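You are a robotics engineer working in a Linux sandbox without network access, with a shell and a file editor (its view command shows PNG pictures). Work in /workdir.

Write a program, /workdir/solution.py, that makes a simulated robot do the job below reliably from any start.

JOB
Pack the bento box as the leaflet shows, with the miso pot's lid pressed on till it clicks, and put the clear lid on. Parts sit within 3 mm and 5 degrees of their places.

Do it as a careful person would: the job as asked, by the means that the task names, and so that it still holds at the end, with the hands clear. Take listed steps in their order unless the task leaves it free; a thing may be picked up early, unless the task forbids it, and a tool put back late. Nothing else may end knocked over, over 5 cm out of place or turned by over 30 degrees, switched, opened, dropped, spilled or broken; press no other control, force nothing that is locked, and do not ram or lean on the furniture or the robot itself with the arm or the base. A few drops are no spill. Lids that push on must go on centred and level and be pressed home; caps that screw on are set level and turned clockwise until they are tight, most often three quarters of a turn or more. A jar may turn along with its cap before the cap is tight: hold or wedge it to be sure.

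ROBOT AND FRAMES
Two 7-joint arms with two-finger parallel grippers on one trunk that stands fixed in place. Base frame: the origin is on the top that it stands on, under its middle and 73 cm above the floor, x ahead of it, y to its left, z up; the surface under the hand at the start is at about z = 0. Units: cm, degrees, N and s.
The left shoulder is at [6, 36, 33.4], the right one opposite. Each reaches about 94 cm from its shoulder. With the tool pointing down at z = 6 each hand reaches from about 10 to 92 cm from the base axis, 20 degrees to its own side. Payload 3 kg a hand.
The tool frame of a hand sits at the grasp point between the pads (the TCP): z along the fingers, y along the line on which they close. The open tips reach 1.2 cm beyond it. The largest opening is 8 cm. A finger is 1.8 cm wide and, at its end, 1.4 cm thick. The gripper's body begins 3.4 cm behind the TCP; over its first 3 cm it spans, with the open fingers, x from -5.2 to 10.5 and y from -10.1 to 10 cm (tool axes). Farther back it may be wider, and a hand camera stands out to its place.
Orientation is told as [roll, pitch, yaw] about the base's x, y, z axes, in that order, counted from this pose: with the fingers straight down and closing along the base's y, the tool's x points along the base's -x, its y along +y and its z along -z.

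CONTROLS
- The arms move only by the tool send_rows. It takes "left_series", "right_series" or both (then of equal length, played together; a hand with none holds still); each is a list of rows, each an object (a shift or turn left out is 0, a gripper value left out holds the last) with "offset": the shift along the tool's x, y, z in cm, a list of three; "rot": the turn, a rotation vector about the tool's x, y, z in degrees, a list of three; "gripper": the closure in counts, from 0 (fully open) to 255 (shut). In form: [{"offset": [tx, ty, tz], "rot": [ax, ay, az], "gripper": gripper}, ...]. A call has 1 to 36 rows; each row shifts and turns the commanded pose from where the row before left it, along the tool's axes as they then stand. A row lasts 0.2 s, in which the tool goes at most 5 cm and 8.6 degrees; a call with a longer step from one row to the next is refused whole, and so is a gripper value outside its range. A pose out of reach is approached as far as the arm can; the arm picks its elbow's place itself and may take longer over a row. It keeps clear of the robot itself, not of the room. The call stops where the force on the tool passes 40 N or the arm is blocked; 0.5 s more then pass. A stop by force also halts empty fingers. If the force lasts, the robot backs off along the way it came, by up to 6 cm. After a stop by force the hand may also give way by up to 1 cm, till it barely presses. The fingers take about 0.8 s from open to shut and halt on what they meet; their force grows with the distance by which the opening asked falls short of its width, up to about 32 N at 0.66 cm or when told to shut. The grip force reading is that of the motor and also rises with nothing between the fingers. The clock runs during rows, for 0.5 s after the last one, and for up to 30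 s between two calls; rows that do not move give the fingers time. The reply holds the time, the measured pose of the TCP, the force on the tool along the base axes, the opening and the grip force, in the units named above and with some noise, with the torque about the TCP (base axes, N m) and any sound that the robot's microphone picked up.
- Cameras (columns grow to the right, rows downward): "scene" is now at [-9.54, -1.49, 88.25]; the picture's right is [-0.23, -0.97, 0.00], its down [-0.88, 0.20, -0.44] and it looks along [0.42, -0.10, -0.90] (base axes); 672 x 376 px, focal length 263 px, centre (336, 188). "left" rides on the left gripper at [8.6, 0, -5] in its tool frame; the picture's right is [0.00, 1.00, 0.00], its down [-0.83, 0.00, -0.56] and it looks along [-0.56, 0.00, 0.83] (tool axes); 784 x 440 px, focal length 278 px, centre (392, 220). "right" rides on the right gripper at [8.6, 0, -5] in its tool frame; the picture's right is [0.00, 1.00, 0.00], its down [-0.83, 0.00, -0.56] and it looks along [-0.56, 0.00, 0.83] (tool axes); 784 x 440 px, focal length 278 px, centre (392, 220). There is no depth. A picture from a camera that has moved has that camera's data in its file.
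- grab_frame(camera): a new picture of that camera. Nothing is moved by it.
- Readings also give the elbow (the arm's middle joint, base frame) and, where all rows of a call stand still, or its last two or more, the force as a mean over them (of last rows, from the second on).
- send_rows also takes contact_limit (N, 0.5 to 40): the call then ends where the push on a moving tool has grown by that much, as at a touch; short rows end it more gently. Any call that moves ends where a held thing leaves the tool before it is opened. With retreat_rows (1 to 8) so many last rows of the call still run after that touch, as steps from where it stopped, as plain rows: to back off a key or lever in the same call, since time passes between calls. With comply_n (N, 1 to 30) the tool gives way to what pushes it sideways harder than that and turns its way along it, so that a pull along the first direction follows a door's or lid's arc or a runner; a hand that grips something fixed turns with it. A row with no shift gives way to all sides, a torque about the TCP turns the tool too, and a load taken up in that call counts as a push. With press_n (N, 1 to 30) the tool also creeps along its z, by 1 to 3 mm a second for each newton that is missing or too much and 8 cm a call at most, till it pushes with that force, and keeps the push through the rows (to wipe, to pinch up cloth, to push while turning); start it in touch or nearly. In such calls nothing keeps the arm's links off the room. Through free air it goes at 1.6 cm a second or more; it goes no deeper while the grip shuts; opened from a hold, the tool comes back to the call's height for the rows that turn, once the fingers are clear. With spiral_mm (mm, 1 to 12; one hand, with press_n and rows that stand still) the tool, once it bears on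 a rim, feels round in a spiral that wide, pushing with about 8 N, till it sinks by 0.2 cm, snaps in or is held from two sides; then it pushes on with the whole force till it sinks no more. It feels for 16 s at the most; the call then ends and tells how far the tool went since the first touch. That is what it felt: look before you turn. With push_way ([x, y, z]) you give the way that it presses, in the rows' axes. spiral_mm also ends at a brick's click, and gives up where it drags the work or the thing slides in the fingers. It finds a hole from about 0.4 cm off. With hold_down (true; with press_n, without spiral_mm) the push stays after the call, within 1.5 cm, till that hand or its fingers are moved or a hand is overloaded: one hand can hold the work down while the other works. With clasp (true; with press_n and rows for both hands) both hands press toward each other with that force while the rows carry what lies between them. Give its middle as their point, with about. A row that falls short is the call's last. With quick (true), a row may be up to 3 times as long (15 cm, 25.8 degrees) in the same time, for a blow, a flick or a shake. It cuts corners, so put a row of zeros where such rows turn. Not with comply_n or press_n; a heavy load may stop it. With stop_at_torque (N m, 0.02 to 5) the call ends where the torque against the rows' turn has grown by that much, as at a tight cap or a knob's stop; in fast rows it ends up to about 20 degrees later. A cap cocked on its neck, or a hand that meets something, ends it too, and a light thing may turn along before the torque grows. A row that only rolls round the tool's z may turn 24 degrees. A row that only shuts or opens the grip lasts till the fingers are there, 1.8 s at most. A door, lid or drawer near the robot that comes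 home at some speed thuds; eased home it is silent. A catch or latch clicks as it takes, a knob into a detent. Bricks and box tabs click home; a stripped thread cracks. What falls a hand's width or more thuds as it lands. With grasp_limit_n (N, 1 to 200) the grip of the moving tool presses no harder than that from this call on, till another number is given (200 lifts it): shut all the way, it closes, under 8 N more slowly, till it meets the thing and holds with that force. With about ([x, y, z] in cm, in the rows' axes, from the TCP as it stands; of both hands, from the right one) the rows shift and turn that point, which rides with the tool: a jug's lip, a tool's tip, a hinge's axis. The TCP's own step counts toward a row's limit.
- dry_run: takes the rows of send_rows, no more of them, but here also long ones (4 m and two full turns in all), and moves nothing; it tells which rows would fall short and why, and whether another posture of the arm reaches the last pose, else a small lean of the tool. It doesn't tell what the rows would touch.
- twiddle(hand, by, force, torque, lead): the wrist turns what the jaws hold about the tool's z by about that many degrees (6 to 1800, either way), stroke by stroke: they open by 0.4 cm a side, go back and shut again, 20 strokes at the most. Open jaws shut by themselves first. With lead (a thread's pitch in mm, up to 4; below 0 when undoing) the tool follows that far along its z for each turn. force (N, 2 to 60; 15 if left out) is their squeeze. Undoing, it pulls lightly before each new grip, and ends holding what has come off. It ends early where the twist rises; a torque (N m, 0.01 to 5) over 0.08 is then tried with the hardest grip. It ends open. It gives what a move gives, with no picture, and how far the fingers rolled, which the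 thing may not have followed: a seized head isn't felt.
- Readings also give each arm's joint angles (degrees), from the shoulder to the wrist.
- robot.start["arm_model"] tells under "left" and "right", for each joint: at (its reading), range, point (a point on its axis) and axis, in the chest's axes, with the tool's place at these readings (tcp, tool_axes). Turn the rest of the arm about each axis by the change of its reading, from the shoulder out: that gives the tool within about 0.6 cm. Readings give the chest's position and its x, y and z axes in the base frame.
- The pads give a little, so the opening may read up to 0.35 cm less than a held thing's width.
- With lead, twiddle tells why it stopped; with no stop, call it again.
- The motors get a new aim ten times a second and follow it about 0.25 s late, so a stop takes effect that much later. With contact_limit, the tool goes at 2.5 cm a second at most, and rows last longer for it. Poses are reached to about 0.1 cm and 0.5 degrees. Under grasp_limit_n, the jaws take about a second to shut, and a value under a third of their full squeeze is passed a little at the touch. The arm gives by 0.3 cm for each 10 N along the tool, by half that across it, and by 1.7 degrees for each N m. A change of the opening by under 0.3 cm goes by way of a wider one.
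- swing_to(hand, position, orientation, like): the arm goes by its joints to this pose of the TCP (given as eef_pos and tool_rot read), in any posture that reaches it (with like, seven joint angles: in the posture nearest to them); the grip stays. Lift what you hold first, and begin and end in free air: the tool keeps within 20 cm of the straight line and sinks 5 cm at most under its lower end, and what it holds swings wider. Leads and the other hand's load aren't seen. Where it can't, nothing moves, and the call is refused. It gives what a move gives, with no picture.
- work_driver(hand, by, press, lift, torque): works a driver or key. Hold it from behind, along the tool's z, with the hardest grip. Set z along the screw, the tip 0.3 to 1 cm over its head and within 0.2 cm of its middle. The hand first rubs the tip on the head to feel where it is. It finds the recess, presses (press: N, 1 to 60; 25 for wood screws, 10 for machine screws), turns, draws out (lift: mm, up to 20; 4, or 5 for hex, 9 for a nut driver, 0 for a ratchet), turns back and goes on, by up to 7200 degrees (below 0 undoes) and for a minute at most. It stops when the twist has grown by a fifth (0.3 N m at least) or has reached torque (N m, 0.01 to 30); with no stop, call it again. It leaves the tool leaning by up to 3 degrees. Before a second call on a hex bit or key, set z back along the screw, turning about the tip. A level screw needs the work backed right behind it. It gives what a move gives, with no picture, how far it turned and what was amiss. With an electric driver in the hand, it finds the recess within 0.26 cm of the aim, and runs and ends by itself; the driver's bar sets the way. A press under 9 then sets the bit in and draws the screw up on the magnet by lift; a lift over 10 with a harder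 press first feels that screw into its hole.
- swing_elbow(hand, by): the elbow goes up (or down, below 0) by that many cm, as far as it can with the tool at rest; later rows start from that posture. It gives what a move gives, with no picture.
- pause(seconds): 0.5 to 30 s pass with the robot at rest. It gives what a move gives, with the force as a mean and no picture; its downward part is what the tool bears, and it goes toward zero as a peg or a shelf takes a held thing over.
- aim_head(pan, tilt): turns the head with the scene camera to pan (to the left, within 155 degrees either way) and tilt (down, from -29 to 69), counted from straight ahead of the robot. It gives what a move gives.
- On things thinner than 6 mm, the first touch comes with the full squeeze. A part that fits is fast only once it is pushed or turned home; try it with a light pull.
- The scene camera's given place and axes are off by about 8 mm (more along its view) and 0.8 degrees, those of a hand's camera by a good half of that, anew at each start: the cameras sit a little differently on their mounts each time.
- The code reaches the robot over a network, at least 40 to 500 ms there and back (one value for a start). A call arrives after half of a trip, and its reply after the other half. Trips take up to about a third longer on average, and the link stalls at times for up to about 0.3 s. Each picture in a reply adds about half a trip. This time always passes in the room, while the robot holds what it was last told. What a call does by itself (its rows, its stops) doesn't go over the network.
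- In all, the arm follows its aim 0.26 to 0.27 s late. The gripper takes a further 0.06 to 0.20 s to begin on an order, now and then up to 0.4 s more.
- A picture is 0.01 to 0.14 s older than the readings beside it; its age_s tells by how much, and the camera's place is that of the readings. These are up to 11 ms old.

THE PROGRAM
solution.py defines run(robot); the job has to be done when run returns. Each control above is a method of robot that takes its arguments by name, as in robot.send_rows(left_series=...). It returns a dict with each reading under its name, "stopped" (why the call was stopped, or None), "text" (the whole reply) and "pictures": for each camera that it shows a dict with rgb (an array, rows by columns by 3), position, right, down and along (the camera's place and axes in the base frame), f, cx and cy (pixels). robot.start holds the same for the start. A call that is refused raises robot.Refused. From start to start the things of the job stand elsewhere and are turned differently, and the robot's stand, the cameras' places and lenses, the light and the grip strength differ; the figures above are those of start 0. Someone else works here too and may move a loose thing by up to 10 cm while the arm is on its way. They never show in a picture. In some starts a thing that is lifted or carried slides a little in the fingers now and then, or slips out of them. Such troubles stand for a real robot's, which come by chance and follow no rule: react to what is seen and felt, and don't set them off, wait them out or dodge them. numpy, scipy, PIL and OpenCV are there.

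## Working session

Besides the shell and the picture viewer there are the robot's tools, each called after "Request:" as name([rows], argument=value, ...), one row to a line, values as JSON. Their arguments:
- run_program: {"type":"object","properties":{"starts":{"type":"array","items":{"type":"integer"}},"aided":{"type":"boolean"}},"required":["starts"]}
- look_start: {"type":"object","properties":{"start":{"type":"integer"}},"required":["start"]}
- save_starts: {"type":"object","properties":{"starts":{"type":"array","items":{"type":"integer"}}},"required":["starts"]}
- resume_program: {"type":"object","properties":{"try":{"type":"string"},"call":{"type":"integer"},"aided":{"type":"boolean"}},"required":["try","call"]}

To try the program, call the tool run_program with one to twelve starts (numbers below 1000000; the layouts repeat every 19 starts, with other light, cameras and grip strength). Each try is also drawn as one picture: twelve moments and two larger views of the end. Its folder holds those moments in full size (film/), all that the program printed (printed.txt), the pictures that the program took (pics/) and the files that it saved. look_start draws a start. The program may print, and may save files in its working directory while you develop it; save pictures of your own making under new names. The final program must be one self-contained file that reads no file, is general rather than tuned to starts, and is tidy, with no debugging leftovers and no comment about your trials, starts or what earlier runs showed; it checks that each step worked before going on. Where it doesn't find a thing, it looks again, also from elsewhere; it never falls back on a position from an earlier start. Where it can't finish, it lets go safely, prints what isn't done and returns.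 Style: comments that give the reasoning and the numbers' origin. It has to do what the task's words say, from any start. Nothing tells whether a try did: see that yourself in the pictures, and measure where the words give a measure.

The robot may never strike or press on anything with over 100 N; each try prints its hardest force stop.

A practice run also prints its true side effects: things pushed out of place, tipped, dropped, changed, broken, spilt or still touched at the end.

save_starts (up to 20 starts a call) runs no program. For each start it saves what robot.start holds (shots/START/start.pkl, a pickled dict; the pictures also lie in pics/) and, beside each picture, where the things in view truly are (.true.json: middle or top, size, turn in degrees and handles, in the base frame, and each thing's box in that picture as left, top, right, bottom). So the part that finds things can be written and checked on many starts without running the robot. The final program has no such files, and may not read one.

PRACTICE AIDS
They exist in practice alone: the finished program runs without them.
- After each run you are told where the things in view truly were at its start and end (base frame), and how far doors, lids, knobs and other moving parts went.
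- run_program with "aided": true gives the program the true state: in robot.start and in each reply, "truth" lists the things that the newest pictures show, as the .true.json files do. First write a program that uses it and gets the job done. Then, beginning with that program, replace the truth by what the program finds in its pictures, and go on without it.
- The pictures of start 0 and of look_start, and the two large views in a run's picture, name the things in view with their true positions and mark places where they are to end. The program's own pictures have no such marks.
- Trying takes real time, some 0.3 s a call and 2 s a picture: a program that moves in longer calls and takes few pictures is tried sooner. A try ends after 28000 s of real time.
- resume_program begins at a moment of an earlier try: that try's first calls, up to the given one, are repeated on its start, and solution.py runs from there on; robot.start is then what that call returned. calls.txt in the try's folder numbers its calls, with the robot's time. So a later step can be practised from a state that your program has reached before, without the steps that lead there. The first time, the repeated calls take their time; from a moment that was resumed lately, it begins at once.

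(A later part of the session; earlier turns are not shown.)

View /workdir/runs/053_start135/film.png

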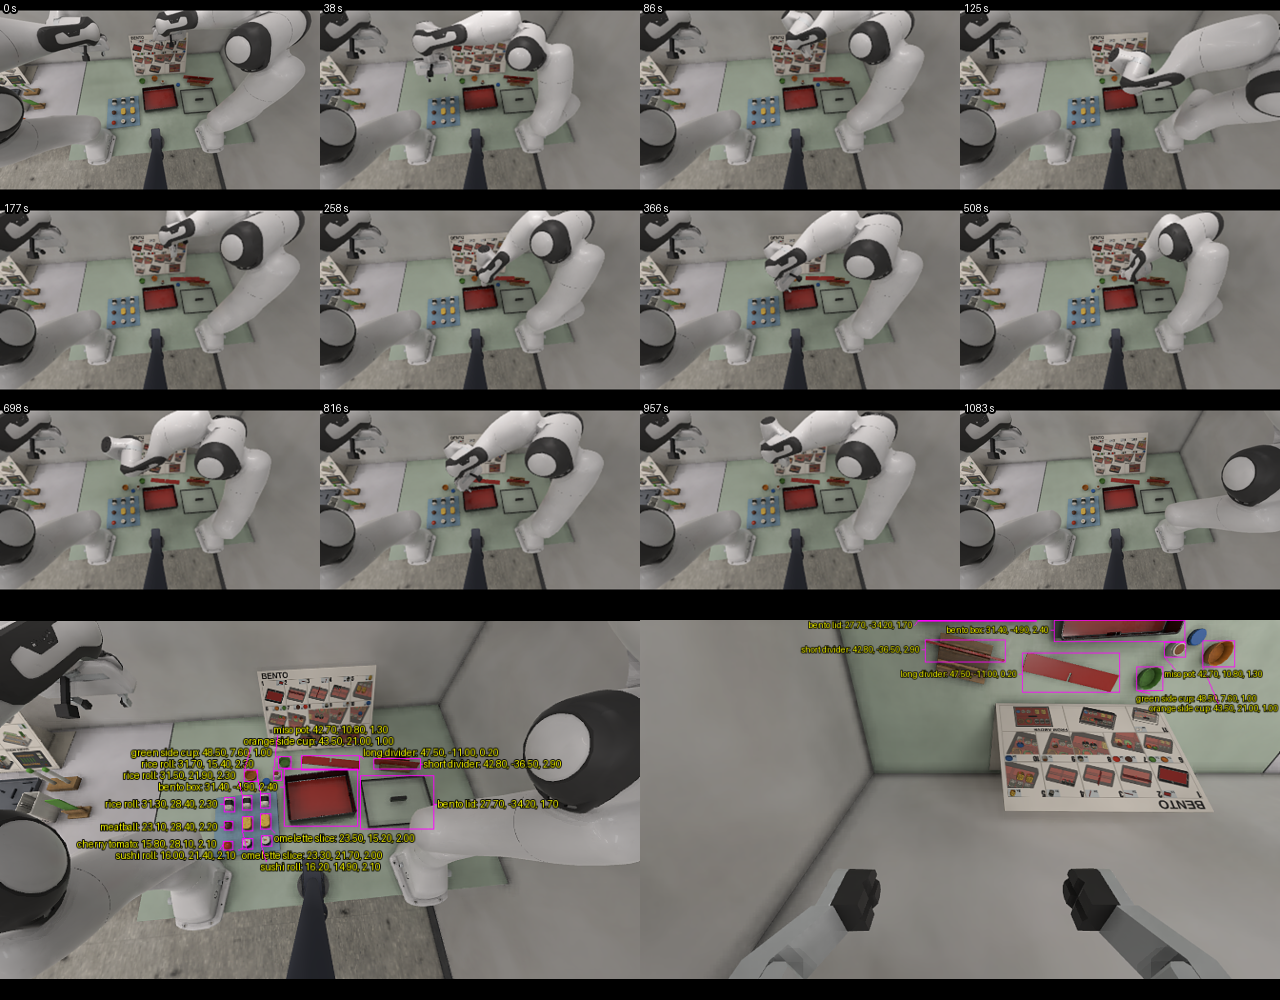

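```bash
cd /workdir; ls; wc -l src/*.py solution.py; cat build.sh; ls tries 2>/dev/null | tail -15
```

```text
build.sh
dev
pics
runs
shots
solution.py
src
src_v1
src_v2
start0
tools
view
   174 src/00_head.py
   313 src/10_arm.py
    27 src/20_truth.py
   450 src/20_vision.py
   289 src/22_tumbled.py
    59 src/25_dev.py
  1500 src/30_job.py
  2674 solution.py
  5486 total
#!/bin/bash
cd /workdir
if [ "$1" = final ]; then cat src/00_head.py src/10_arm.py src/20_vision.py src/22_tumbled.py src/30_job.py | grep -v '# DEV$' > solution.py
else cat src/00_head.py src/10_arm.py src/20_vision.py src/22_tumbled.py src/25_dev.py src/30_job.py $1 > solution.py; fi
(cd /tmp && python3 -c "import runpy;runpy.run_path('/workdir/solution.py')"); python3 -m pyflakes solution.py 2>/dev/null | head
```

```bash
cd /workdir; cat src/00_head.py src/10_arm.py
```

```text
"""Packs the bento box as its leaflet shows. Units: cm, degrees, N."""
import warnings
from collections import namedtuple
from dataclasses import dataclass
from itertools import islice, product

import cv2
import numpy as np
from scipy.ndimage import gaussian_filter1d, minimum_filter1d
from scipy.optimize import least_squares
from scipy.spatial.distance import cdist
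from scipy.spatial.transform import Rotation

# The angles of a thing that stands on end are ambiguous, but any of them will do.
warnings.filterwarnings('ignore', 'Gimbal lock')

# An upright thing's pose is [x, y, height of its foot, yaw]. That of a tumbled thing or of a
# tool is [x, y, z, yaw, pitch, roll]; a tool's pitch is a lean about the line on which it closes.


@dataclass(frozen=True)
class Part:
    name: str
    size: tuple          # along its own x, y and z; the fingers close along y
    period: int          # turn after which it is the same again; 0 for a round thing
    bite: float = 0.0    # how far the finger tips go down past its top
    force: float = 8.0   # squeeze: food is soft, the cups are thin
    drop: float = 0.0    # height from which it is let go in the box

    @property
    def large(self):
        return self.size[0] > 10


@dataclass(eq=False)
class Thing:
    part: Part
    pose: np.ndarray
    place: np.ndarray = None   # in the box's frame, once it has been packed
    home: np.ndarray = None    # where it last stood before it was lifted
    fallen: bool = False       # whether it has ever fallen, or fallen over

    @property
    def tumbled(self):
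        return len(self.pose) == 6

    @property
    def middle(self):
        return middle_of(self.part, self.pose)

    def seen_at(self, pose):
        """Takes a new pose; of the turns that look alike upright, the one nearest to the old."""
        if len(pose) == 4:
            period = self.part.period
            pose[3] = self.pose[3] + (wrap(pose[3] - self.pose[3], period) if period else 0)
        self.pose = pose


# The fingers flare out 1.9 cm above their tips and would wedge against the box's wall,
# so the wide pieces are held by their top and let go a little above the floor.
BOX = Part('bento box', (24.4, 18.4, 4.8), 180)
LONG_DIVIDER = Part('long divider', (23.4, 0.4, 3.8), 180, 1.7, 200)
SHORT_DIVIDER = Part('short divider', (17.4, 0.4, 3.8), 180, 1.7, 200)
RICE = Part('rice roll', (3.0, 5.0, 3.0), 180, 0.9, 8, 0.25)
OMELETTE = Part('omelette slice', (3.2, 4.8, 2.4), 180, 0.75, 8, 0.45)
GREEN_CUP = Part('green side cup', (4.75, 4.75, 2.1), 0, 0.55, 5, 0.5)
ORANGE_CUP = Part('orange side cup', (4.75, 4.75, 2.1), 0, 0.55, 5, 0.5)
MEATBALL = Part('meatball', (3.1, 3.1, 2.8), 0, 1.55, 3)
TOMATO = Part('cherry tomato', (2.9, 2.9, 2.6), 0, 1.45, 6)
SUSHI = Part('sushi roll', (3.1, 3.1, 2.6), 360, 1.6, 6, 0.15)
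POT = Part('miso pot', (2.8, 2.8, 2.6), 0, 1.6, 8, 0.15)
POT_LID = Part('pot lid', (3.1, 3.1, 1.1), 0, 0.8, 200)
CLEAR_LID = Part('bento lid', (25.4, 19.4, 3.3), 180, 1.3, 200)
SHEET = Part('leaflet', (42.0, 0.0, 26.2), 180)   # its pose is that of its lower edge

FLOOR = 0.5        # the box's floor above the table
RIM = 4.8          # and its rim
CUP_RIM = 2.6      # a side cup's rim, in the box
CUP_FLOOR = 0.4    # and its floor, above its foot
RACK = 1.0         # the dividers' foot in their rack
BOARD = 0.8        # the chopping board's top above the table
COVERED = 3.8      # the clear lid's foot when it is home on the box
LEAN = 0.577       # the leaflet leans back by 30 degrees: this much for each cm of height

DIVIDERS = (LONG_DIVIDER, SHORT_DIVIDER)
CUPS = (GREEN_CUP, ORANGE_CUP)
BALLS = (TOMATO, MEATBALL)
# What sits in or on another part, and how far above that part's foot.
SEATS = {MEATBALL: (ORANGE_CUP, CUP_FLOOR), TOMATO: (GREEN_CUP, CUP_FLOOR), POT_LID: (POT, 2.0)}

# The leaflet's steps in their order, each with its place as measured on the
# leaflet's plan: from the box's middle to the right, away from the reader, up, turn.
LEAFLET = [
    (LONG_DIVIDER, (0, 0, FLOOR, 0)),
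    (SHORT_DIVIDER, (0, 0, FLOOR, 90)),
    (RICE, (-9.6, 4.5, FLOOR, 0)),
    (RICE, (-6.0, 4.5, FLOOR, 0)),
    (RICE, (-2.4, 4.5, FLOOR, 0)),
    (OMELETTE, (-8.3, -4.5, FLOOR, 0)),
    (OMELETTE, (-3.7, -4.5, FLOOR, 0)),
    (ORANGE_CUP, (8.7, 4.5, FLOOR, 0)),
    (GREEN_CUP, (3.3, 4.5, FLOOR, 0)),
    (MEATBALL, (8.7, 4.5, FLOOR + CUP_FLOOR, 0)),
    (TOMATO, (3.3, 4.5, FLOOR + CUP_FLOOR, 0)),
    (SUSHI, (2.4, -4.5, FLOOR, 0)),
    (SUSHI, (6.0, -4.5, FLOOR, 0)),
    (POT, (9.6, -4.5, FLOOR, 0)),
    (POT_LID, (9.6, -4.5, FLOOR + 2.0, 0)),
    (CLEAR_LID, (0, 0, COVERED, 0)),
]


class Trouble(Exception):
    """A step that could not be done."""


def wrap(angle, period=360):
    return (angle + period / 2) % period - period / 2


def heading(yaw):
    return np.array([np.cos(np.radians(yaw)), np.sin(np.radians(yaw))])


def bearing(vector):
    return np.degrees(np.arctan2(vector[1], vector[0]))


def apart(a, b):
    """Distance between two places, seen from above."""
    return float(np.hypot(a[0] - b[0], a[1] - b[1]))


def attitude(pose):
    return Rotation.from_euler('ZYX', np.append(pose[3:], [0, 0])[:3], degrees=True)


def placed(pose, points):
    """Points of a thing's own frame, in the base frame."""
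    return np.asarray(points, float) @ attitude(pose).as_matrix().T + pose[:3]


def frame(pose):
    """A pose as a 4 x 4 matrix. A tool's frame is then that of an upright thing in its grip."""
    return np.block([[attitude(pose).as_matrix(), np.c_[pose[:3]]], [0, 0, 0, 1]])


def pose_of(matrix):
    return np.append(matrix[:3, 3], Rotation.from_matrix(matrix[:3, :3]).as_euler('ZYX', degrees=True))


def tilt(pose):
    return np.degrees(np.arccos(np.clip(frame(pose)[2, 2], -1, 1)))


def middle_of(part, pose):
    return placed(pose, [0, 0, part.size[2] / 2])


def compose(pose, inner):
    """The pose of what sits at `inner` in the frame of a thing at `pose`."""
    if len(pose) == 6:
        return pose_of(frame(pose) @ frame(inner))
    return np.r_[placed(pose, inner[:3]), pose[3] + inner[3], inner[4:]]


def relative(pose, other):
    """The pose `other` in the frame of a thing at `pose`."""
    if len(pose) == 6:
        return pose_of(np.linalg.inv(frame(pose)) @ frame(other))
    c, s = heading(pose[3])
    x, y, z = other[:3] - pose[:3]
    return np.r_[c * x + s * y, c * y - s * x, z, other[3] - pose[3], other[4:]]

# ------------------------------------------------------------------ the arms

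SHOULDERS = {'left': np.array([6.0, 36.0, 33.4]), 'right': np.array([6.0, -36.0, 33.4])}
UPPER_ARM, FOREARM = 32.66, 39.28   # from joint to joint, by the arm's model
CAMERA_MOUNT = np.array([8.62, 0.0, -5.05])
CAMERA_DOWN = 34.2   # the pitch at which a hand's camera looks straight down
TIP = 1.2            # the finger tips beyond the TCP
FARTHEST = 66.0      # x that the wrist's top may reach: the wall behind the leaflet is at 75
TRAVEL = 8.5         # TCP height at which the finger tips clear the box's rim by 2.5 cm


def tool_axes(yaw, pitch, roll=0.0):
    turn = Rotation.from_euler('xyz', [roll, pitch, yaw], degrees=True)
    return turn.as_matrix() @ np.diag([-1.0, 1.0, -1.0])


def tool_for_camera(x, y, z, yaw, pitch):
    """The tool's pose that puts its camera at x, y, z."""
    return np.r_[np.array([x, y, z]) - tool_axes(yaw, pitch) @ CAMERA_MOUNT, yaw, pitch, 0]


def raised(tool, z):
    return np.r_[tool[:2], z, tool[3:]]


def swung(tool, pivot, turn):
    """The tool's pose after a turn (a rotation vector in the base's axes) about a point."""
    rotation = Rotation.from_rotvec(turn, degrees=True)
    axes = rotation.as_matrix() @ tool_axes(*tool[3:]) @ tool_axes(0, 0)
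    roll, pitch, yaw = Rotation.from_matrix(axes).as_euler('xyz', degrees=True)
    return np.r_[pivot + rotation.apply(tool[:3] - pivot), tool[3] + wrap(yaw - tool[3]), pitch, roll]


def bend(wrist):
    """The upper arm's lean forward and the elbow's inner angle, for a wrist this far from the shoulder."""
    span = np.clip(np.linalg.norm(wrist), 10, 70)
    at_shoulder, at_elbow = (np.degrees(np.arccos((UPPER_ARM**2 + side**2 - opposite**2) / (2 * UPPER_ARM * side)))
                             for side, opposite in ((span, FOREARM), (FOREARM, span)))
    return bearing([wrist[2], np.hypot(*wrist[:2])]) - at_shoulder, at_elbow


def hand_blocks(opening):
    """The hand as blocks (lowest and highest corner) in the tool's frame, for y >= 0.

    The first three are the body, the electronics and the camera; the others make
    a finger, which is 1.4 thick and from 1.9 above its tip flares by 0.7 for each cm.
    """
    blocks = [[[-2.7, -1, -12], [2.7, 10.1, -3.4]],
              [[-5.7, -1, -12], [-2.7, 3.5, -5.2]],
              [[2.7, -1, -12], [11.0, 2.4, -5.7]]]
    for flare in (0, 0.15, 0.3, 0.45, 0.6, 0.75, 0.9, 1.2):
        lowest = TIP - (1.85 + flare / 0.7 if flare else 0)
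        blocks.append([[-0.9, opening / 2, -3.4], [0.9, opening / 2 + 1.38 + flare, lowest]])
    return np.array(blocks)


# Points along the lower edges of the hand's body; with them, the finger tips and the wrist.
BODY = np.array([[x, side * high[1], high[2]] for low, high in hand_blocks(0)[:3]
                 for x in (low[0], high[0]) for side in np.linspace(-1, 1, 5)])
HAND = np.vstack([BODY, [-0.9, 0, TIP], [0.9, 0, TIP],
                  *([*5.5 * heading(turn), z] for turn in range(0, 360, 45) for z in (-12, -21, -31))])


class Arm:
    """One arm. Rows are steps from the commanded pose, so that pose is tracked here."""

    def __init__(self, robot, side):
        self.robot, self.side = robot, side
        self.sign = 1 if side == 'right' else -1
        self.shoulder = SHOULDERS[side]
        self.other_shoulder = SHOULDERS['left' if side == 'right' else 'right']
        self.aim = np.zeros(6)
        self.holding = False
        self.gripped = 0.0    # the opening at which the fingers last came to rest on something
        self.clicks = 0
        self.leaflet = None   # its pose, once it has been seen
        self._read(robot.start)
        self._adopt()

    def _read(self, reply):
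        def reading(name):
            return reply[f'{self.side}_{name}']
        roll, pitch, yaw = reading('tool_rot')
        self.at = np.r_[reading('eef_pos'), self.aim[3] + wrap(yaw - self.aim[3]), pitch, roll]
        self.opening = reading('opening')
        self.joints = reading('joint angles')
        self.elbow_out = self.sign * (self.shoulder[1] - reading('elbow')[1])
        text = reply.get('text', '')
        self.text = text  # DEV
        self.force = np.array(reply.get(f'{self.side}_mean force', reading('wrist_force')))  # DEV
        self.torque = np.array(reading('torque'))  # DEV
        self.clicks += any(line.startswith('heard') and ('snap' in line or 'click' in line)
                           for line in text.splitlines())
        if 'left the tool' in text or self.opening < max(0.45 * self.gripped, 0.15):
            self.holding = False

    def _adopt(self):
        """After a stop, or a pose out of reach, the robot goes on from where it is."""
        self.aim = self.at.copy()

    def _rows(self, way, step, turn):
        """Rows through the poses of `way`, each with the pose that it ends at."""
        rows, last, axes = [], self.aim, tool_axes(*self.aim[3:])
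        for goal in way:
            start = last
            count = max(np.linalg.norm(goal[:3] - start[:3]) / step,
                        np.linalg.norm(goal[3:] - start[3:]) / turn, 1)
            for pose in np.linspace(start, goal, int(np.ceil(count)) + 1)[1:]:
                new_axes = tool_axes(*pose[3:])
                rot = Rotation.from_matrix(axes.T @ new_axes).as_rotvec(degrees=True)
                row = {'offset': (axes.T @ (pose[:3] - last[:3])).tolist(), 'rot': rot.tolist()}
                rows.append((row, pose))
                last, axes = pose, new_axes
        return rows

    def _send(self, rows, **options):
        reply = self.robot.send_rows(**{f'{self.side}_series': rows}, **options)
        self._read(reply)
        return reply['stopped']

    def move(self, *way, step=4.0, opening=None, **options):
        """Goes through the poses in straight lines. Tells whether it got to the last."""
        rows = self._rows([np.asarray(pose, float) for pose in way], step, turn=6.5)
        if opening is not None:
            # The fingers are empty; under a grasp limit they would close too slowly.
            rows[0][0]['gripper'], options['grasp_limit_n'] = self._counts(opening), 200
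        for first in range(0, len(rows), 36):
            batch = rows[first:first + 36]
            self.aim = batch[-1][1]
            stopped = self._send([row for row, _ in batch], **options)
            if (stopped or np.linalg.norm(self.at[:3] - self.aim[:3]) > 0.6
                    or np.abs(self.at[3:] - self.aim[3:]).max() > 3):
                self._adopt()
                return False
        return True

    def feel_to(self, goal, limit=3.0, step=0.5):
        """Goes slowly to `goal`, unless it touches something with `limit` first."""
        return self.move(self.aim + goal - self.at, step=step, contact_limit=limit)

    def trim(self, goal, within=0.06, level=0.12):
        """Takes out what is read to be left of the way to `goal`. Tells whether it moved freely.

        The joints stick and slip by about 1 mm, so a full correction would overshoot.
        """
        for _ in range(5 if level > 0.1 else 8):
            error = goal - self.at
            if np.hypot(*error[:2]) < within and abs(error[2]) < level and abs(error[3]) < 5 * within:
                break
            if not self.move(self.aim + 0.65 * error, contact_limit=3):
                return False
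        return True

    def drag(self, shift, force):
        """Moves by `shift` while pressing down; the first rows let the push build up."""
        self.move(*[self.aim] * 3, self.aim + shift, step=0.1, press_n=force)
        self._adopt()

    @staticmethod
    def _counts(opening):
        return int(round(255 * (1 - min(max(opening, 0), 8) / 8)))

    def open_to(self, opening):
        self.holding = False
        if self._send([{'gripper': self._counts(opening)}]):
            self._adopt()

    def shut(self, force):
        if self._send([{'gripper': 255}], grasp_limit_n=force):
            self._adopt()
        self.gripped = self.opening

    def rest(self, seconds=0.5):
        self._read(self.robot.pause(seconds=seconds))

    def azimuth(self, place):
        return bearing(place[:2] - self.shoulder[:2])

    def yaw_for(self, place, yaw):
        """`yaw` plus the whole turns that the last joint needs (its range: -209 to 119)."""
        middle = self.azimuth(place) + self.sign * 45
        return middle + wrap(yaw - middle)

    def wrist(self, tool):
        """The wrist, from the shoulder: by the arm's model 20.7 behind the TCP and 8.8 beside the tool's axis."""
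        along = tool_axes(*tool[3:])[:, 2]
        flange = tool[:3] - 20.7 * along - self.shoulder
        outward = np.append(flange[:2], 0)
        outward -= (outward @ along) * along
        return flange - 8.8 * outward / np.linalg.norm(outward)

    def reach(self, tool):
        """How far (cm) a pose lies within what the arm reaches with its elbow up.

        The wrist can be from 21.1 to 71.9 away from the shoulder. With the hand high and near,
        the elbow goes back, and so outward; more than 5 cm of that could meet a side wall.
        """
        wrist = self.wrist(tool)
        span, back = np.linalg.norm(wrist), -UPPER_ARM * heading(bend(wrist)[0])[1]
        return min(span - 21.3, 70.5 - span, 5 - max(back, 0) * self.sign * heading(bearing(wrist))[1])

    def room(self, tool):
        """How much farther ahead a pose could lie, before the back wall or the leaflet is too near."""
        axes = tool_axes(*tool[3:])
        room = FARTHEST - tool[0] + 31 * axes[0, 2]
        if self.leaflet is None:
            return room
        x, y, z = attitude(self.leaflet).inv().apply(HAND @ axes.T + tool[:3] - self.leaflet[:3]).T
        # Near the table the finger tips feel their way, and may come closer.
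        margin = np.minimum(0.1 * z, 0.8)
        facing = (np.abs(x) < SHEET.size[0] / 2 + 2 * margin) & (z < SHEET.size[2] + 1.5)
        return (LEAN * z - y - margin)[facing].min(initial=room)

    def ease(self, tool):
        """Like `reach`, with the room ahead and the last joint's range counted in."""
        return min(self.reach(tool), 3 * self.room(tool) + 0.1,
                   (150 - abs(tool[3] - self.azimuth(tool) - self.sign * 45)) / 10)

    def base_gap(self, tool):
        """How far the hand's body is from the axis of the other arm's base; it needs about 10 cm."""
        points = BODY @ tool_axes(*tool[3:]).T + tool[:3]
        return np.hypot(*(points[:, :2] - self.other_shoulder[:2]).T).min()

    def eased(self, tool):
        """A pose shifted till it is in easy reach, and clear of what is ahead and of the other arm's base."""
        tool = tool + [min(self.room(tool), 0), 0, 0, 0, 0, 0]
        for _ in range(40):
            if self.reach(tool) < 1.5:
                tool[:2] += heading(self.azimuth(tool)) * (1 if apart(tool, self.shoulder) < 50 else -1)
            elif self.base_gap(tool) < 12:
                tool[:2] += heading(bearing(tool[:2] - self.other_shoulder[:2]))
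            else:
                break
        return tool + [min(self.room(tool), 0), 0, 0, 0, 0, 0]

    def can_follow(self, *way):
        """Asks the robot whether all of this way is in reach and clear of itself."""
        rows = [row for row, _ in self._rows(way, step=25.0, turn=60.0)]
        return 'fall short' not in self.robot.dry_run(**{f'{self.side}_series': rows})['text']

    def route(self, start, goal, height=TRAVEL):
        """A way from one pose to another: up, across and down.

        It bends round the arm's own shoulder, which the tool can't come near. Near the
        other arm's base it goes straight in and out, and turns only from 25 cm off,
        where even the clear lid's corners pass.
        """
        height = max(height, min(start[2], goal[2]))
        rise, arrive = (raised(pose, max(height, pose[2])) for pose in (start, goal))
        leave, come = rise.copy(), arrive.copy()
        for pose in (leave, come):
            away = pose[:2] - self.other_shoulder[:2]
            pose[:2] += heading(bearing(away)) * max(25 - np.hypot(*away), 0)
        across = np.linspace(leave, come, int(max(apart(leave, come) / 12, abs(come[3] - leave[3]) / 20)) + 2)
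        nearest = min(apart(leave, self.shoulder), apart(come, self.shoulder), 40)
        for pose in across[1:-1]:
            pose[:2] += heading(self.azimuth(pose)) * max(nearest - apart(pose, self.shoulder), 0)
            pose[:] = self.eased(pose)
        way, last = [], start
        for pose in [rise, *across, arrive, goal]:
            if np.abs(pose - last).max() > 0.02:
                way.append(pose)
                last = pose
        return way or [goal]

    def travel(self, goal, height=TRAVEL, **options):
        self.lift_elbow(12 if self.elbow_out > 4 else 70)
        return self.move(*self.route(self.aim, np.asarray(goal, float), height), **options)

    def rise(self):
        """Goes straight up, to the height for travel and by 3 cm at least."""
        return self.move(raised(self.aim, max(TRAVEL, self.aim[2] + 3)), step=1.5)

    def swing(self, pose):
        """Goes by the joints to an upright pose, with the elbow in the upright plane through it.

        The hand has to be empty. The joints' zeros are offset by 14.6 and 206.8 degrees.
        """
        azimuth, (upper, elbow) = self.azimuth(pose), bend(self.wrist(pose))
        upper, elbow = upper - 14.6, 206.8 - elbow
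        like = [self.sign * azimuth, upper, 0, elbow, 0, 180 - upper - elbow, self.sign * (azimuth - pose[3])]
        # The way may sink by 5 cm. Stretched out, the arm may have to draw in before it can rise.
        if self.aim[2] < 15 and not self.move(raised(self.aim, 16)):
            drawn = self.aim - np.r_[10 * heading(self.azimuth(self.aim)), 0, 0, 0, 0]
            self.move(drawn, raised(drawn, 16))
        try:
            self._read(self.robot.swing_to(hand=self.side, position=pose[:3].tolist(),
                                           orientation=[0, 0, float(wrap(pose[3]))],
                                           like=[float(angle) for angle in like]))
        except self.robot.Refused:
            return False
        self.at[3] = pose[3] + wrap(self.at[3] - pose[3])
        self.aim = pose if np.abs(self.at - pose).max() < 1 else self.at.copy()
        return self.aim is pose

    def lift_elbow(self, sunk=12):
        """From move to move the arm lets its elbow sink aside, where it is awkward and could meet a wall."""
        if abs(self.joints[2]) < sunk:
            return
        if self.holding:
            self._read(self.robot.swing_elbow(hand=self.side, by=30))
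        else:
            radius = np.clip(apart(self.aim, self.shoulder), 40, 62)
            place = self.shoulder[:2] + radius * heading(self.azimuth(self.aim))
            self.swing(self.eased(np.r_[place, 22, self.yaw_for(place, self.aim[3]), 0, 0]))

    def park(self):
        """Waits on its own side of the table, so high that the other arm passes below."""
        spot = np.r_[(50.0, -37, 58) if self.side == 'right' else (42.0, 46, 42), 0, 0, 0]
        if np.abs(self.aim - spot).max() > 1 and not self.swing(spot):
            self.lift_elbow(0)
            if not (self.swing(spot) or self.travel(spot, height=16)):
                raise Trouble(f'the {self.side} arm does not get out of the way')
```

```bash
cd /workdir; sed -n 1,520p src/30_job.py
```

```text
# ------------------------------------------------------------------ gripping

# tool: the tool's pose; width: of the thing between the fingers; opening: before closing;
# flaw: what speaks against it, on the scale of `Packer.effort`; odd: whether it is a makeshift.
Grip = namedtuple('Grip', 'arm tool width opening flaw odd', defaults=[0.0, False])
HOVER = 4.6   # the last look is taken from this far above a grip
MEETING = np.array([39.0, 3.0, 20.0])   # where a divider changes hands: well within both arms' reach


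def clearance(tool, opening, obstacles, width=np.inf):
    """Least distance (0.5 at most) between the hand and the obstacles' points, or the board's level.

    With the width of a thing to grip, the way of the closing fingers counts too.
    """
    axes, blocks = tool_axes(*tool[3:]), hand_blocks(opening)
    blocks[3:, 0, 1] = min(opening, width + 0.4) / 2
    lowest = tool[2] + np.minimum(blocks[:3, 0] * axes[2], blocks[:3, 1] * axes[2]).sum(1).min()
    x, y, z = axes.T @ obstacles.T - np.c_[tool[:3] @ axes]
    by_fingers = (np.abs(x) < 1.4) & (np.abs(y) < opening / 2 + 3.1) & (z < TIP + 0.5)
    points = np.c_[x, np.abs(y), z][by_fingers | (z < -2.9) & (np.abs(x) < 11.5) & (np.abs(y) < 10.6)]
    beyond = np.maximum(blocks[:, None, 0] - points, points - blocks[:, None, 1])
    gaps = np.linalg.norm(np.maximum(beyond, 0), axis=2) + np.minimum(beyond.max(2), 0)
    return min(gaps.min(initial=0.5), lowest - BOARD)


def wall_points(part, pose, inset=0.0):
    """Points all over a thing's sides."""
    a, b, height = np.array(part.size) - [2 * inset, 2 * inset, 0]
    if part is CLEAR_LID:
        height = 1.3
    if part.period == 180:
        corners = np.array([[a, b], [-a, b], [-a, -b], [a, -b], [a, b]]) / 2
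        edge = np.vstack([np.linspace(p, q, int(apart(p, q) / 0.6) + 2)
                          for p, q in zip(corners, corners[1:])])
    else:
        edge = heading(np.arange(0, 360, 15)).T * a / 2
    return placed(pose, np.vstack([np.c_[edge, np.full(len(edge), z)] for z in np.arange(height, 0, -1.0)]))


def inside(part, pose, points, margin=0.0):
    """Which of these points lie within a thing."""
    x, y, z = np.abs(attitude(pose).inv().apply(points - middle_of(part, pose))).T
    a, b, c = np.array(part.size) / 2 + margin
    return (z < c) & ((x < a) & (y < b) if part.period == 180 else np.hypot(x, y) < a)


def covers(part, pose, point, margin=0.0):
    """Whether a point lies within a thing's outline, seen from above."""
    return bool(inside(part, pose, np.append(point[:2], middle_of(part, pose)[2]), margin))


def lowest_tip(tool, opening):
    return placed(tool, list(product((-0.9, 0.9), (-opening / 2 - 1.4, opening / 2 + 1.4), [-TIP])))[:, 2].min()


def tool_to_touch(point, angles):
    """The tool's pose that has its shut tips on a point. A leaning hand touches with their lower edge."""
    return np.r_[point - tool_axes(*angles) @ [-0.9 * np.clip(angles[1] / 10, -1, 1), 0, TIP], angles]


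def drawn_back(tool, by):
    """The pose `by` cm higher in the plane between the fingers."""
    return np.r_[placed(tool * [1, 1, 1, 1, 0, 1], [0, 0, by]), tool[3:]]


def holds(part):
    """Every way in which fingers can close on a part, in its own frame.

    Each is the hand's turn, roll and lean, the width between the fingers and the point that they meet.
    """
    height = part.size[2]
    if part is CLEAR_LID:
        return [((turn, 0, lean), 1.2, (0, 0, height)) for turn in (0, 180) for lean in (0, 15, 25, 33, 40)]
    if part in DIVIDERS:
        # One that has to change hands is held 7 cm off its middle, to leave room for the other hand.
        return [((turn, roll, 0), height if roll % 180 else part.size[1], (x, 0, height / 2 + 1.5 * heading(roll)[0]))
                for turn in (0, 180) for roll in (0, 90, 180, 270) for x in ((-7, 7) if roll else (0, -3, 3, -6, 6))]
    turns = [*product(range(0, 360, 90 if part.period == 180 else 15), [0]), (0, 90), (0, -90)]
    return [((turn, roll, lean), height if roll else part.size[turn % 180 == 0], (0, 0, height / 2))
            for turn, roll in turns for lean in range(-180, 180, 5)]


def purchases(thing, tool):
    """Where the pads can take hold, for a tool whose TCP is at the point of one of the `holds`; the best first.

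    Each is its flaw, how far the tips go past that point, and how far aside. They may
    stop short of it where the thing's sides run parallel that far.
    """
    part = thing.part
    x, y, z = ((surface(part, thing.pose) - tool[:3]) @ tool_axes(*tool[3:])).T
    flat = not (part.large or part in BALLS)
    faces = [np.r_[[[0, 0]], 0.8 * np.c_[x, z][flat & (out > out.max() - 0.12)]] for out in (y, -y)]
    return sorted((30 * (1.3 - depth) + 50 * abs(aside), depth, aside)
                  for depth in (1.3, 0.9, 0.6, 0.35, 0.15, -0.15, -0.45, -0.7) if depth < part.size[2] / 2 + 0.2
                  for aside in ((0,) if part.large else (0, 0.35, -0.35, 0.65, -0.65, 1.1, -1.1))
                  if all(((abs(face[:, 0] - aside) < 0.7) & (face[:, 1] < depth - 0.14)).any() for face in faces))


def righting_lean(held):
    """The tool's pose, at the origin, whose lean makes a thing held at `held` as upright as it can."""
    up = frame(held)[:3, 2]
    return np.array([0, 0, 0, 0, np.clip(bearing([up[2], -up[0]]), -35, 55), 0])


def tool_to_put(goal, held, like):
    """The tool's pose, near `like`, that brings a thing held at `held` (in its frame) to `goal`."""
    tool = np.r_[compose(goal, relative(held, np.zeros(4))), like[4:]]
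    tool[3] = like[3] + wrap(tool[3] - like[3])
    return tool


# ------------------------------------------------------------------ the table

# Places from which the hand's camera looks down to search the table; the first
# three take in all of it, the others look past what the fingers may have hidden.
STATIONS = [(38, -5, 40), (40, -33, 34), (31, 20, 34),
            (46, 8, 34), (38, 28, 30), (46, -18, 32), (28, -32, 32), (22, 8, 30), (48, -40, 36)]
# Things that are easily told go first; a doubtful one can't then be taken to lie on them.
SEARCH_ORDER = (CLEAR_LID, POT_LID, GREEN_CUP, ORANGE_CUP, OMELETTE, SUSHI, RICE, POT,
                LONG_DIVIDER, SHORT_DIVIDER, TOMATO, MEATBALL)
SURE = 0.4    # likeness times the outline's support, above which a thing counts as seen


class Table:
    """What is where, as seen by the hands' cameras."""

    def __init__(self, robot):
        self.robot = robot
        self.arms = {side: Arm(robot, side) for side in ('right', 'left')}
        self.mounts, self.colours = {}, {}
        self.arm = None      # the one at work; the other waits out of its way
        self.box = None
        self.things = []
        self.tops_of_rice = []
        self.dead_ends = []  # free spots at which the hand has failed to set a thing down

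    @property
    def other(self):
        return next(arm for arm in self.arms.values() if arm is not self.arm)

    def look(self, load=3.3):
        arm = self.arm
        picture = self.robot.grab_frame(camera=arm.side)['pictures'][arm.side]
        view = View(picture, arm.at[:3], self.mounts.get(arm.side, np.zeros(6)), arm.opening, load * arm.holding)
        self.colours[arm.side] = table_colour(view, self.colours.get(arm.side))
        if self.colours[arm.side] is None:
            raise Trouble('the table is not to be seen')
        view.balance(self.colours[arm.side])
        return view

    def look_from(self, x, y, z, yaw=0.0, pitch=CAMERA_DOWN):
        """Looks with the camera there, or as near to that as the arm gets with ease."""
        arm = self.arm
        tool = tool_for_camera(x, y, z, yaw, pitch)
        tool[3] = arm.yaw_for(tool, yaw)
        tool, opening = arm.eased(tool), None if arm.holding else 8
        if not arm.travel(tool, opening=opening):
            arm.lift_elbow(0)
            arm.travel(tool, opening=opening)
        return self.look()

    def look_down_on(self, place, z, pitch=24.0):
        """Looks straight down on a place, with as little turning of the hand as will do.

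        At the usual pitch the place shows well clear of the fingers.
        """
        arm = self.arm
        if arm.holding:
            # A load is kept level, so the camera stands back instead.
            back = (z - RIM) * np.tan(np.radians(25.5 - arm.aim[4]))
            return self.look_from(*place[:2] - back * heading(arm.aim[3]), z, *arm.aim[3:5])

        def awkwardness(yaw):
            tool = tool_for_camera(*place[:2], z, yaw, pitch)
            return (abs(yaw - arm.aim[3]) + 60 * max(0, 3 - arm.ease(tool))
                    + 60 * max(0, 12 - arm.base_gap(tool)))
        yaws = [arm.aim[3], *arm.sign * np.arange(0.0, 181, 45)]
        return self.look_from(*place[:2], z, min(yaws, key=awkwardness), pitch)

    def look_round(self, place, z):
        """Four pictures of a place: from above, and from 29 degrees to three sides."""
        views = [self.look_down_on(place, z)]
        yaw = self.arm.aim[3]
        for turn, pitch in ((65, 32), (180, 5), (295, 32)):
            views.append(self.look_from(*place[:2] + 0.55 * z * heading(yaw + turn), z, yaw, pitch))
        return views

    def use(self, arm):
        if arm is self.arm:
            return
        for other in self.arms.values():
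            if other is not arm:
                other.park()
        self.arm = arm
        if self.box is None:
            # The hand starts above the leaflet, which stands 26 cm high.
            arm.move(raised(arm.aim, max(arm.aim[2], 34)))
        elif arm.side not in self.mounts:
            self.calibrate()

    def calibrate(self):
        """Finds how the camera really sits on the hand: it may be off by up to 1 cm.

        Shifted views tell the camera's turn, turned views its shift.
        """
        s = self.arm.sign
        for _ in range(3):
            views = [self.look_from(self.box[0] + dx, self.box[1] + dy, *rest) for dx, dy, *rest in (
                (3, 14 * s, 27), (3, -14 * s, 27), (-6, 0, 20, 0, 0),
                (0, -11 * s, 19, 90 * s, 0), (9, 0, 20, 180 * s, 0))]
            mount, box, agreement = calibrate(views, self.box)
            note('calibrated', self.arm.side, mount, box, agreement)  # DEV
            # The box may have been moved between the pictures; one more has to bear them out.
            if agreement > 0.4:
                self.mounts[self.arm.side] = mount
                self.set_box(box)
                self.locate_box()
                if apart(box, self.box) < 0.25:
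                    return
            else:
                self.find_box()
        raise Trouble('the box does not keep still enough to set the camera by')

    def packed(self, part):
        return next((thing for thing in self.things if thing.part is part and thing.place is not None), None)

    def seat(self, part):
        """The packed thing that `part` belongs in or on, if any."""
        return self.packed(SEATS[part][0]) if part in SEATS else None

    def foot_height(self, view, part, pose):
        """What a thing stands on: its seat, the box's floor, the rack, the board or the table."""
        if part in (BOX, CLEAR_LID):
            return 0.0
        seats = CUPS if part in BALLS else SEATS.get(part, ())[:1]
        for thing in self.things:
            if thing.part in seats and not thing.tumbled and apart(thing.pose, pose) < 1.5:
                return thing.pose[2] + SEATS[part][1]
        if covers(BOX, self.box, pose):
            return FLOOR
        if part in DIVIDERS:
            return RACK
        around = view.project(pose[:3] * [1, 1, 0] + ring(*np.add(part.size[:2], 1.6), BOARD))[None]
        board, table = (view.sample(view.paint(paint), around).sum() for paint in ('board', 'table'))
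        return BOARD if board > table else 0.0

    @staticmethod
    def measure(view, part, pose):
        """Fits a thing that is near `pose`. Gives its pose, and how sure it is to be there."""
        pose, agreement = fit(view, part, pose, (0, 1, 3) if part.period == 180 else (0, 1))
        if part is SUSHI:
            turn = filling_turn(view, pose)
            if turn is None:
                return pose, 0.0
            pose[3] += wrap(turn - pose[3])
        return pose, agreement * min(likeness(view, part, pose), 1)

    def candidates(self, view, part, middle, radius):
        """(sureness, pose) of all that looks like `part` near a place, the surest first."""
        level = {BOX: 0, CLEAR_LID: 0, LONG_DIVIDER: RACK, SHORT_DIVIDER: RACK}.get(part, BOARD / 2)
        found = []
        for pose in matches(view, part, middle, radius, level):
            foot = self.foot_height(view, part, pose)
            ray = pose[:3] + [0, 0, part.size[2] * 0.7] - view.position
            pose[:3] += ray * (foot - level) / ray[2]
            pose, sureness = self.measure(view, part, pose)
            found.append((sureness, pose))
        return sorted(found, key=lambda entry: -entry[0])

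    def taken(self, part, pose, but=None):
        """Whether this place is known to hold another thing that `part` doesn't stack with."""
        stacks = [{top, seat} for top, (seat, _) in SEATS.items()]
        return any(covers(thing.part, thing.pose, pose, 0.5) or covers(part, pose, thing.middle)
                   for thing in self.things
                   if thing is not but and not (thing.place is not None and {part, thing.part} in stacks))

    def believable(self, sureness, pose):
        """The box's walls mirror things, so it takes more to believe in one there."""
        return sureness > SURE + 0.15 * covers(BOX, self.box, pose, 1.0)

    def find_box(self):
        for station in STATIONS:
            view = self.look_from(*station)
            for pose in matches(view, BOX, view.position, 22, 0)[:2]:
                # Till the camera is set, the box may seem 1 cm too high or too low.
                pose, agreement = fit(view, BOX, pose, (0, 1, 2, 3), 1.0)
                if agreement * likeness(view, BOX, pose) > 0.65:
                    self.set_box(pose * [1, 1, 0, 1])
                    return
        raise Trouble('the box is not to be found')

    def find_leaflet(self):
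        """It stands beyond the box, where a leaning hand could meet it."""
        for shift in (0, 12, -12):
            view = self.look_from(self.box[0] + 8, self.box[1] + shift, 40, 0, 20)
            for pose in matches(view, SHEET, self.box + [26, 0, 0, 0], 16, 0)[:2]:
                pose, agreement = fit(view, SHEET, pose, reach=1.5)
                note('leaflet', pose, agreement, likeness(view, SHEET, pose))  # DEV
                if agreement * likeness(view, SHEET, pose) > SURE:
                    for arm in self.arms.values():
                        arm.leaflet = pose
                    return
        raise Trouble('the leaflet is not to be found')

    def set_box(self, pose):
        """The box is the same both ways round; its x axis is taken to point to the right."""
        pose[3] = -90 + wrap(pose[3] + 90, 180)
        for thing in self.things:
            if covers(BOX, self.box, thing.middle):
                thing.pose = compose(pose, relative(self.box, thing.pose))
        self.box = pose

    def see_box(self, view):
        """Measures the box again. Tells whether the picture showed it well."""
        pose, sureness = fit(view, BOX, self.box, reach=0.5)
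        if sureness < 0.55:
            for sureness, pose in self.candidates(view, BOX, self.box, 13)[:1]:
                sureness -= 0.1
        note('   box', pose - self.box, sureness, DEV.error(BOX, pose))  # DEV
        if sureness >= 0.55:
            self.set_box(pose)
        return sureness >= 0.55

    def locate_box(self):
        """Measures the box with all of its rim in view, looking again if it has moved."""
        low = 31 if self.arm.holding else 26
        for z in (low, low + 9, low + 2):
            before = self.box
            if (self.see_box(self.look_down_on(self.box, z, CAMERA_DOWN))
                    and apart(before, self.box) < 2 and z < low + 9):
                return
        self.find_box()

    def box_still(self, view):
        """Whether a close, slanting picture (good to 0.2 cm) shows the box where it was."""
        pose, agreement = fit(view, BOX, self.box, reach=0.5, strict=False)
        note('   box still?', pose - self.box, agreement, DEV.error(BOX, self.box))  # DEV
        return agreement > 0.45 and apart(pose, self.box) < 0.3 and abs(pose[3] - self.box[3]) < 1.3

    def survey(self):
        """Finds all that is still to be packed, looking from one station after another."""
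        wanted = [part for part, _ in LEAFLET]
        self.things = [thing for thing in self.things if thing.place is not None]
        for thing in self.things:
            wanted.remove(thing.part)
        views = [self.look_from(*station) for station in STATIONS[:2]]
        for station in STATIONS[2:]:
            views.append(self.look_from(*station))
            for part in SEARCH_ORDER:
                found = [entry for view in views if part in wanted
                         for entry in self.candidates(view, part, view.position, 0.75 * view.position[2])]
                for sureness, pose in sorted(found, key=lambda entry: -entry[0]):
                    if part in wanted and not self.taken(part, pose) and self.believable(sureness, pose):
                        self.things.append(Thing(part, pose))
                        wanted.remove(part)
                        note('found', part.name, pose, sureness, DEV.error(part, pose))  # DEV
            if not wanted:
                return
            views = []
        raise Trouble('not found: ' + ', '.join(part.name for part in wanted))

    def seek(self, view, thing, near, radius):
        """(sureness, pose) of the best match for an upright thing near a place that is not another thing."""
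        return next((entry for entry in self.candidates(view, thing.part, near, radius)
                     if not self.taken(thing.part, entry[1], thing)), (0.0, thing.pose))

    def see(self, view, thing, radius=13.0):
        """Measures a thing again, where it was or else near by. Tells whether it was seen."""
        part = thing.part
        pose, sureness = self.measure(view, part, thing.pose)
        if sureness < SURE + 0.15:
            other = self.seek(view, thing, thing.pose, radius)
            if other[0] > sureness + 0.1:
                sureness, pose = other
        note('   see', part.name, pose, '%.2f' % sureness, DEV.error(part, pose))  # DEV
        if sureness > SURE:
            thing.seen_at(pose)
        return sureness > SURE

    def see_divider(self, thing):
        """Measures the loose dividers near this one. Tells whether it was seen.

        With an end hidden, one passes for the other; so each has to show both its ends.
        """
        around = thing.pose
        for back, z in ((3.5, 24), (7.0, 27), (0.5, 22)):
            view = self.look_from(around[0] - back, around[1], z, wrap(around[3] + 90, 180), 14)
            for divider in self.things:
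                if divider.part in DIVIDERS and divider.place is None and not divider.tumbled:
                    poses = (between_ends(view, divider.part, pose)
                             for sureness, pose in self.candidates(view, divider.part, around, 13) if sureness > SURE)
                    pose = next((pose for pose in poses if pose is not None), None)
                    note('   ends', divider.part.name, None if pose is None else DEV.error(divider.part, pose))  # DEV
                    if pose is not None:
                        divider.seen_at(pose)
            if thing.pose is not around:
                return True
        return False

    def inspect(self, thing):
        """Measures the box, then a thing in it (a ball with its cup) from above. Tells whether it was seen."""
        self.locate_box()
        # The lamp may glare in one picture, so the next is taken from a little aside.
        for shift, z in (((0, 0), 18), ((1.5, 1.5), 21), ((-1.5, -1.5), 17), ((0, 0), 24)):
            view = self.look_down_on(thing.pose[:2] + shift, z)
            if self.see(view, thing, 2.0):
                cup = self.seat(thing.part) if thing.part in BALLS else None
                group = [thing, cup] if cup and self.see(view, cup, 2.0) else [thing]
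                # The rim in the same picture cancels the arm's error, but the part
                # of it that shows from so near is too small to be trusted far.
                rim, agreement = fit(view, BOX, self.box, reach=0.2)
                note('   rim', rim - self.box, agreement)  # DEV
                if agreement > 0.3 and apart(rim, self.box) < 0.2 and abs(rim[3] - self.box[3]) < 0.6:
                    for each in group:
                        each.pose = compose(self.box, relative(rim, each.pose))
                return True
        return False

    def clues(self, views, thing):
        known = [Thing(BOX, self.box), Thing(SHEET, self.arm.leaflet), *self.things]
        return [Clues(view, thing.part, [other for other in known if other is not thing]) for view in views]

    def examine(self, thing, near):
        """Looks all round a place for a thing that may lie anyhow. Tells whether it is there."""
        part = thing.part
        for radius in (12, 5) if part.large else (6, 3):
            views = self.look_round(near, 32 if part.large else 18)
            # A fall may have pushed the neighbours about.
            for other in self.things:
                if not (other is thing or other.tumbled or other.part.large) and apart(other.pose, near) < 8:
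                    self.see(views[0], other, 2.5)
            clues = self.clues(views, thing)
            score, pose = best_pose(clues, part, near, radius)
            aside, near = apart(near, middle_of(part, pose)), middle_of(part, pose)
            note('   examine', part.name, '%.2f' % score, near, pose[3:], 'tilt %.0f' % tilt(pose), DEV.lying(part, near))  # DEV
            if score < FAINT.get(part, 0.55):
                return False
            if aside < radius / 2:
                break
        expected = frame(thing.pose)[:3, 2]
        thing.seen_at(self.standing(clues, part, pose))
        if part in MARKED and tilt(thing.pose) < 40:
            # A marked face comes to 4 % or more, a plain one to 2.5 % at most.
            upright = (np.median([markings(view, part, thing.pose) for view in views]) > 0.032) == MARKED[part]
        else:
            # On its side it hides both faces; a wrong guess shows once it has been stood up.
            upright = part not in MARKED or frame(pose)[:3, 2] @ expected > 0
        if not upright:
            thing.pose = rolled(part, thing.pose, 180)
        elif part is RICE and not (thing.tumbled or self.top_up(thing)):
            # Turned on by a quarter each time, it comes to the right side within three goes.
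            thing.pose = rolled(part, thing.pose, 90, 'y')
        thing.fallen |= thing.tumbled
        note('   LIES', thing.pose, 'tilt %.0f' % tilt(thing.pose))  # DEV
        return True

    def top_up(self, roll):
        """Whether a rice roll lies on the side that it was served on. In doubt, it does.

        The rolls are moulded alike, so those that have never fallen show the grains of the top.
        """
        def pattern(thing):
            view = self.look_down_on(thing.pose, 16.5, 20)
            return [grains(view, thing.pose)] if self.see(view, thing, 2.0) else []
        if not self.tops_of_rice:
            self.tops_of_rice = [top for other in self.things
                                 if other.part is RICE and not (other is roll or other.fallen) for top in pattern(other)]
        scores = [resemblance(top, own) for own in pattern(roll) for top in self.tops_of_rice]
        note('   GRAINS', np.array(scores), DEV.lying(RICE, roll.pose))  # DEV
        # The same side comes to 0.45 or more, another to 0.35 at most.
        return max(scores, default=1) > 0.4

    def standing(self, clues, part, pose):
        """The upright pose of a thing, if standing on the ground agrees with the pictures about as well as `pose`."""
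        if part in DIVIDERS or tilt(pose) > 32:
            return pose
        level = np.r_[middle_of(part, pose)[:2], 0, pose[3]]
        level[2] = self.foot_height(clues[0].view, part, level)
        (free, _), (score, refined) = refine(clues, part, pose, 0), refine(clues, part, level, [1, 1, 0, 0, 0, 1])
        # How far one edge would be lifted, and how far the middle; the pictures leave this much in doubt.
        slant, rise = np.radians(tilt(pose)) * max(part.size), middle_of(part, pose)[2] - middle_of(part, level)[2]
        if score < 0.85 * free and (slant > 0.9 or abs(rise) > 0.6):
            return pose
        measured = [self.measure(clue.view, part, refined[:4]) for clue in clues]
        level, sureness = max(measured, key=lambda entry: entry[1])
        return level if sureness > SURE else pose

    def find(self, thing):
        """Looks for a thing that is not where it was: round that place, then all over."""
        part, thing.place = thing.part, None
        note('   FIND', part.name)  # DEV
        # The clear lid may lie on the box, and hide it.
        if part is not CLEAR_LID:
            self.locate_box()
        if thing.fallen and self.examine(thing, thing.middle):
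            return
        for station in (None, *STATIONS):
            view = self.look_from(*station) if station else self.look_down_on(thing.middle, 27)
            radius = 0.75 * view.position[2]
            sureness, pose = self.seek(view, thing, view.position, radius)
            if self.believable(sureness, pose) and not thing.fallen:
                thing.seen_at(pose)
                note('   found', pose, sureness, DEV.error(part, pose))  # DEV
                return
            score, pose = best_pose(self.clues([view], thing), part, view.position, radius)
            note('   search', '%.2f' % score, middle_of(part, pose), DEV.lying(part, pose))  # DEV
            if score > FAINT.get(part, 0.55) and self.examine(thing, middle_of(part, pose)):
                return
        self.survey()

    def obstacles(self, *but):
        """Points all over the box, the other things, the leaflet's foot and the dividers' rack (12 x 8 x 2.2)."""
        others = [thing for thing in self.things if thing not in but]
        first, second = (thing.pose if thing.home is None else thing.home
                         for thing in self.things if thing.part in DIVIDERS)
        rack = np.r_[(first[:2] + second[:2]) / 2, 0, first[3]]
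        return np.vstack([wall_points(BOX, self.box), wall_points(BOX, self.box, 0.4),
                          placed(self.arm.leaflet, [[x, LEAN * z, z] for x in np.linspace(-21, 21, 61) for z in range(5)]),
                          placed(rack, np.mgrid[-6:6:16j, -4:4:11j, 1.2:2.2:2j].reshape(3, -1).T),
                          *(wall_points(thing.part, thing.pose) for thing in others),
```

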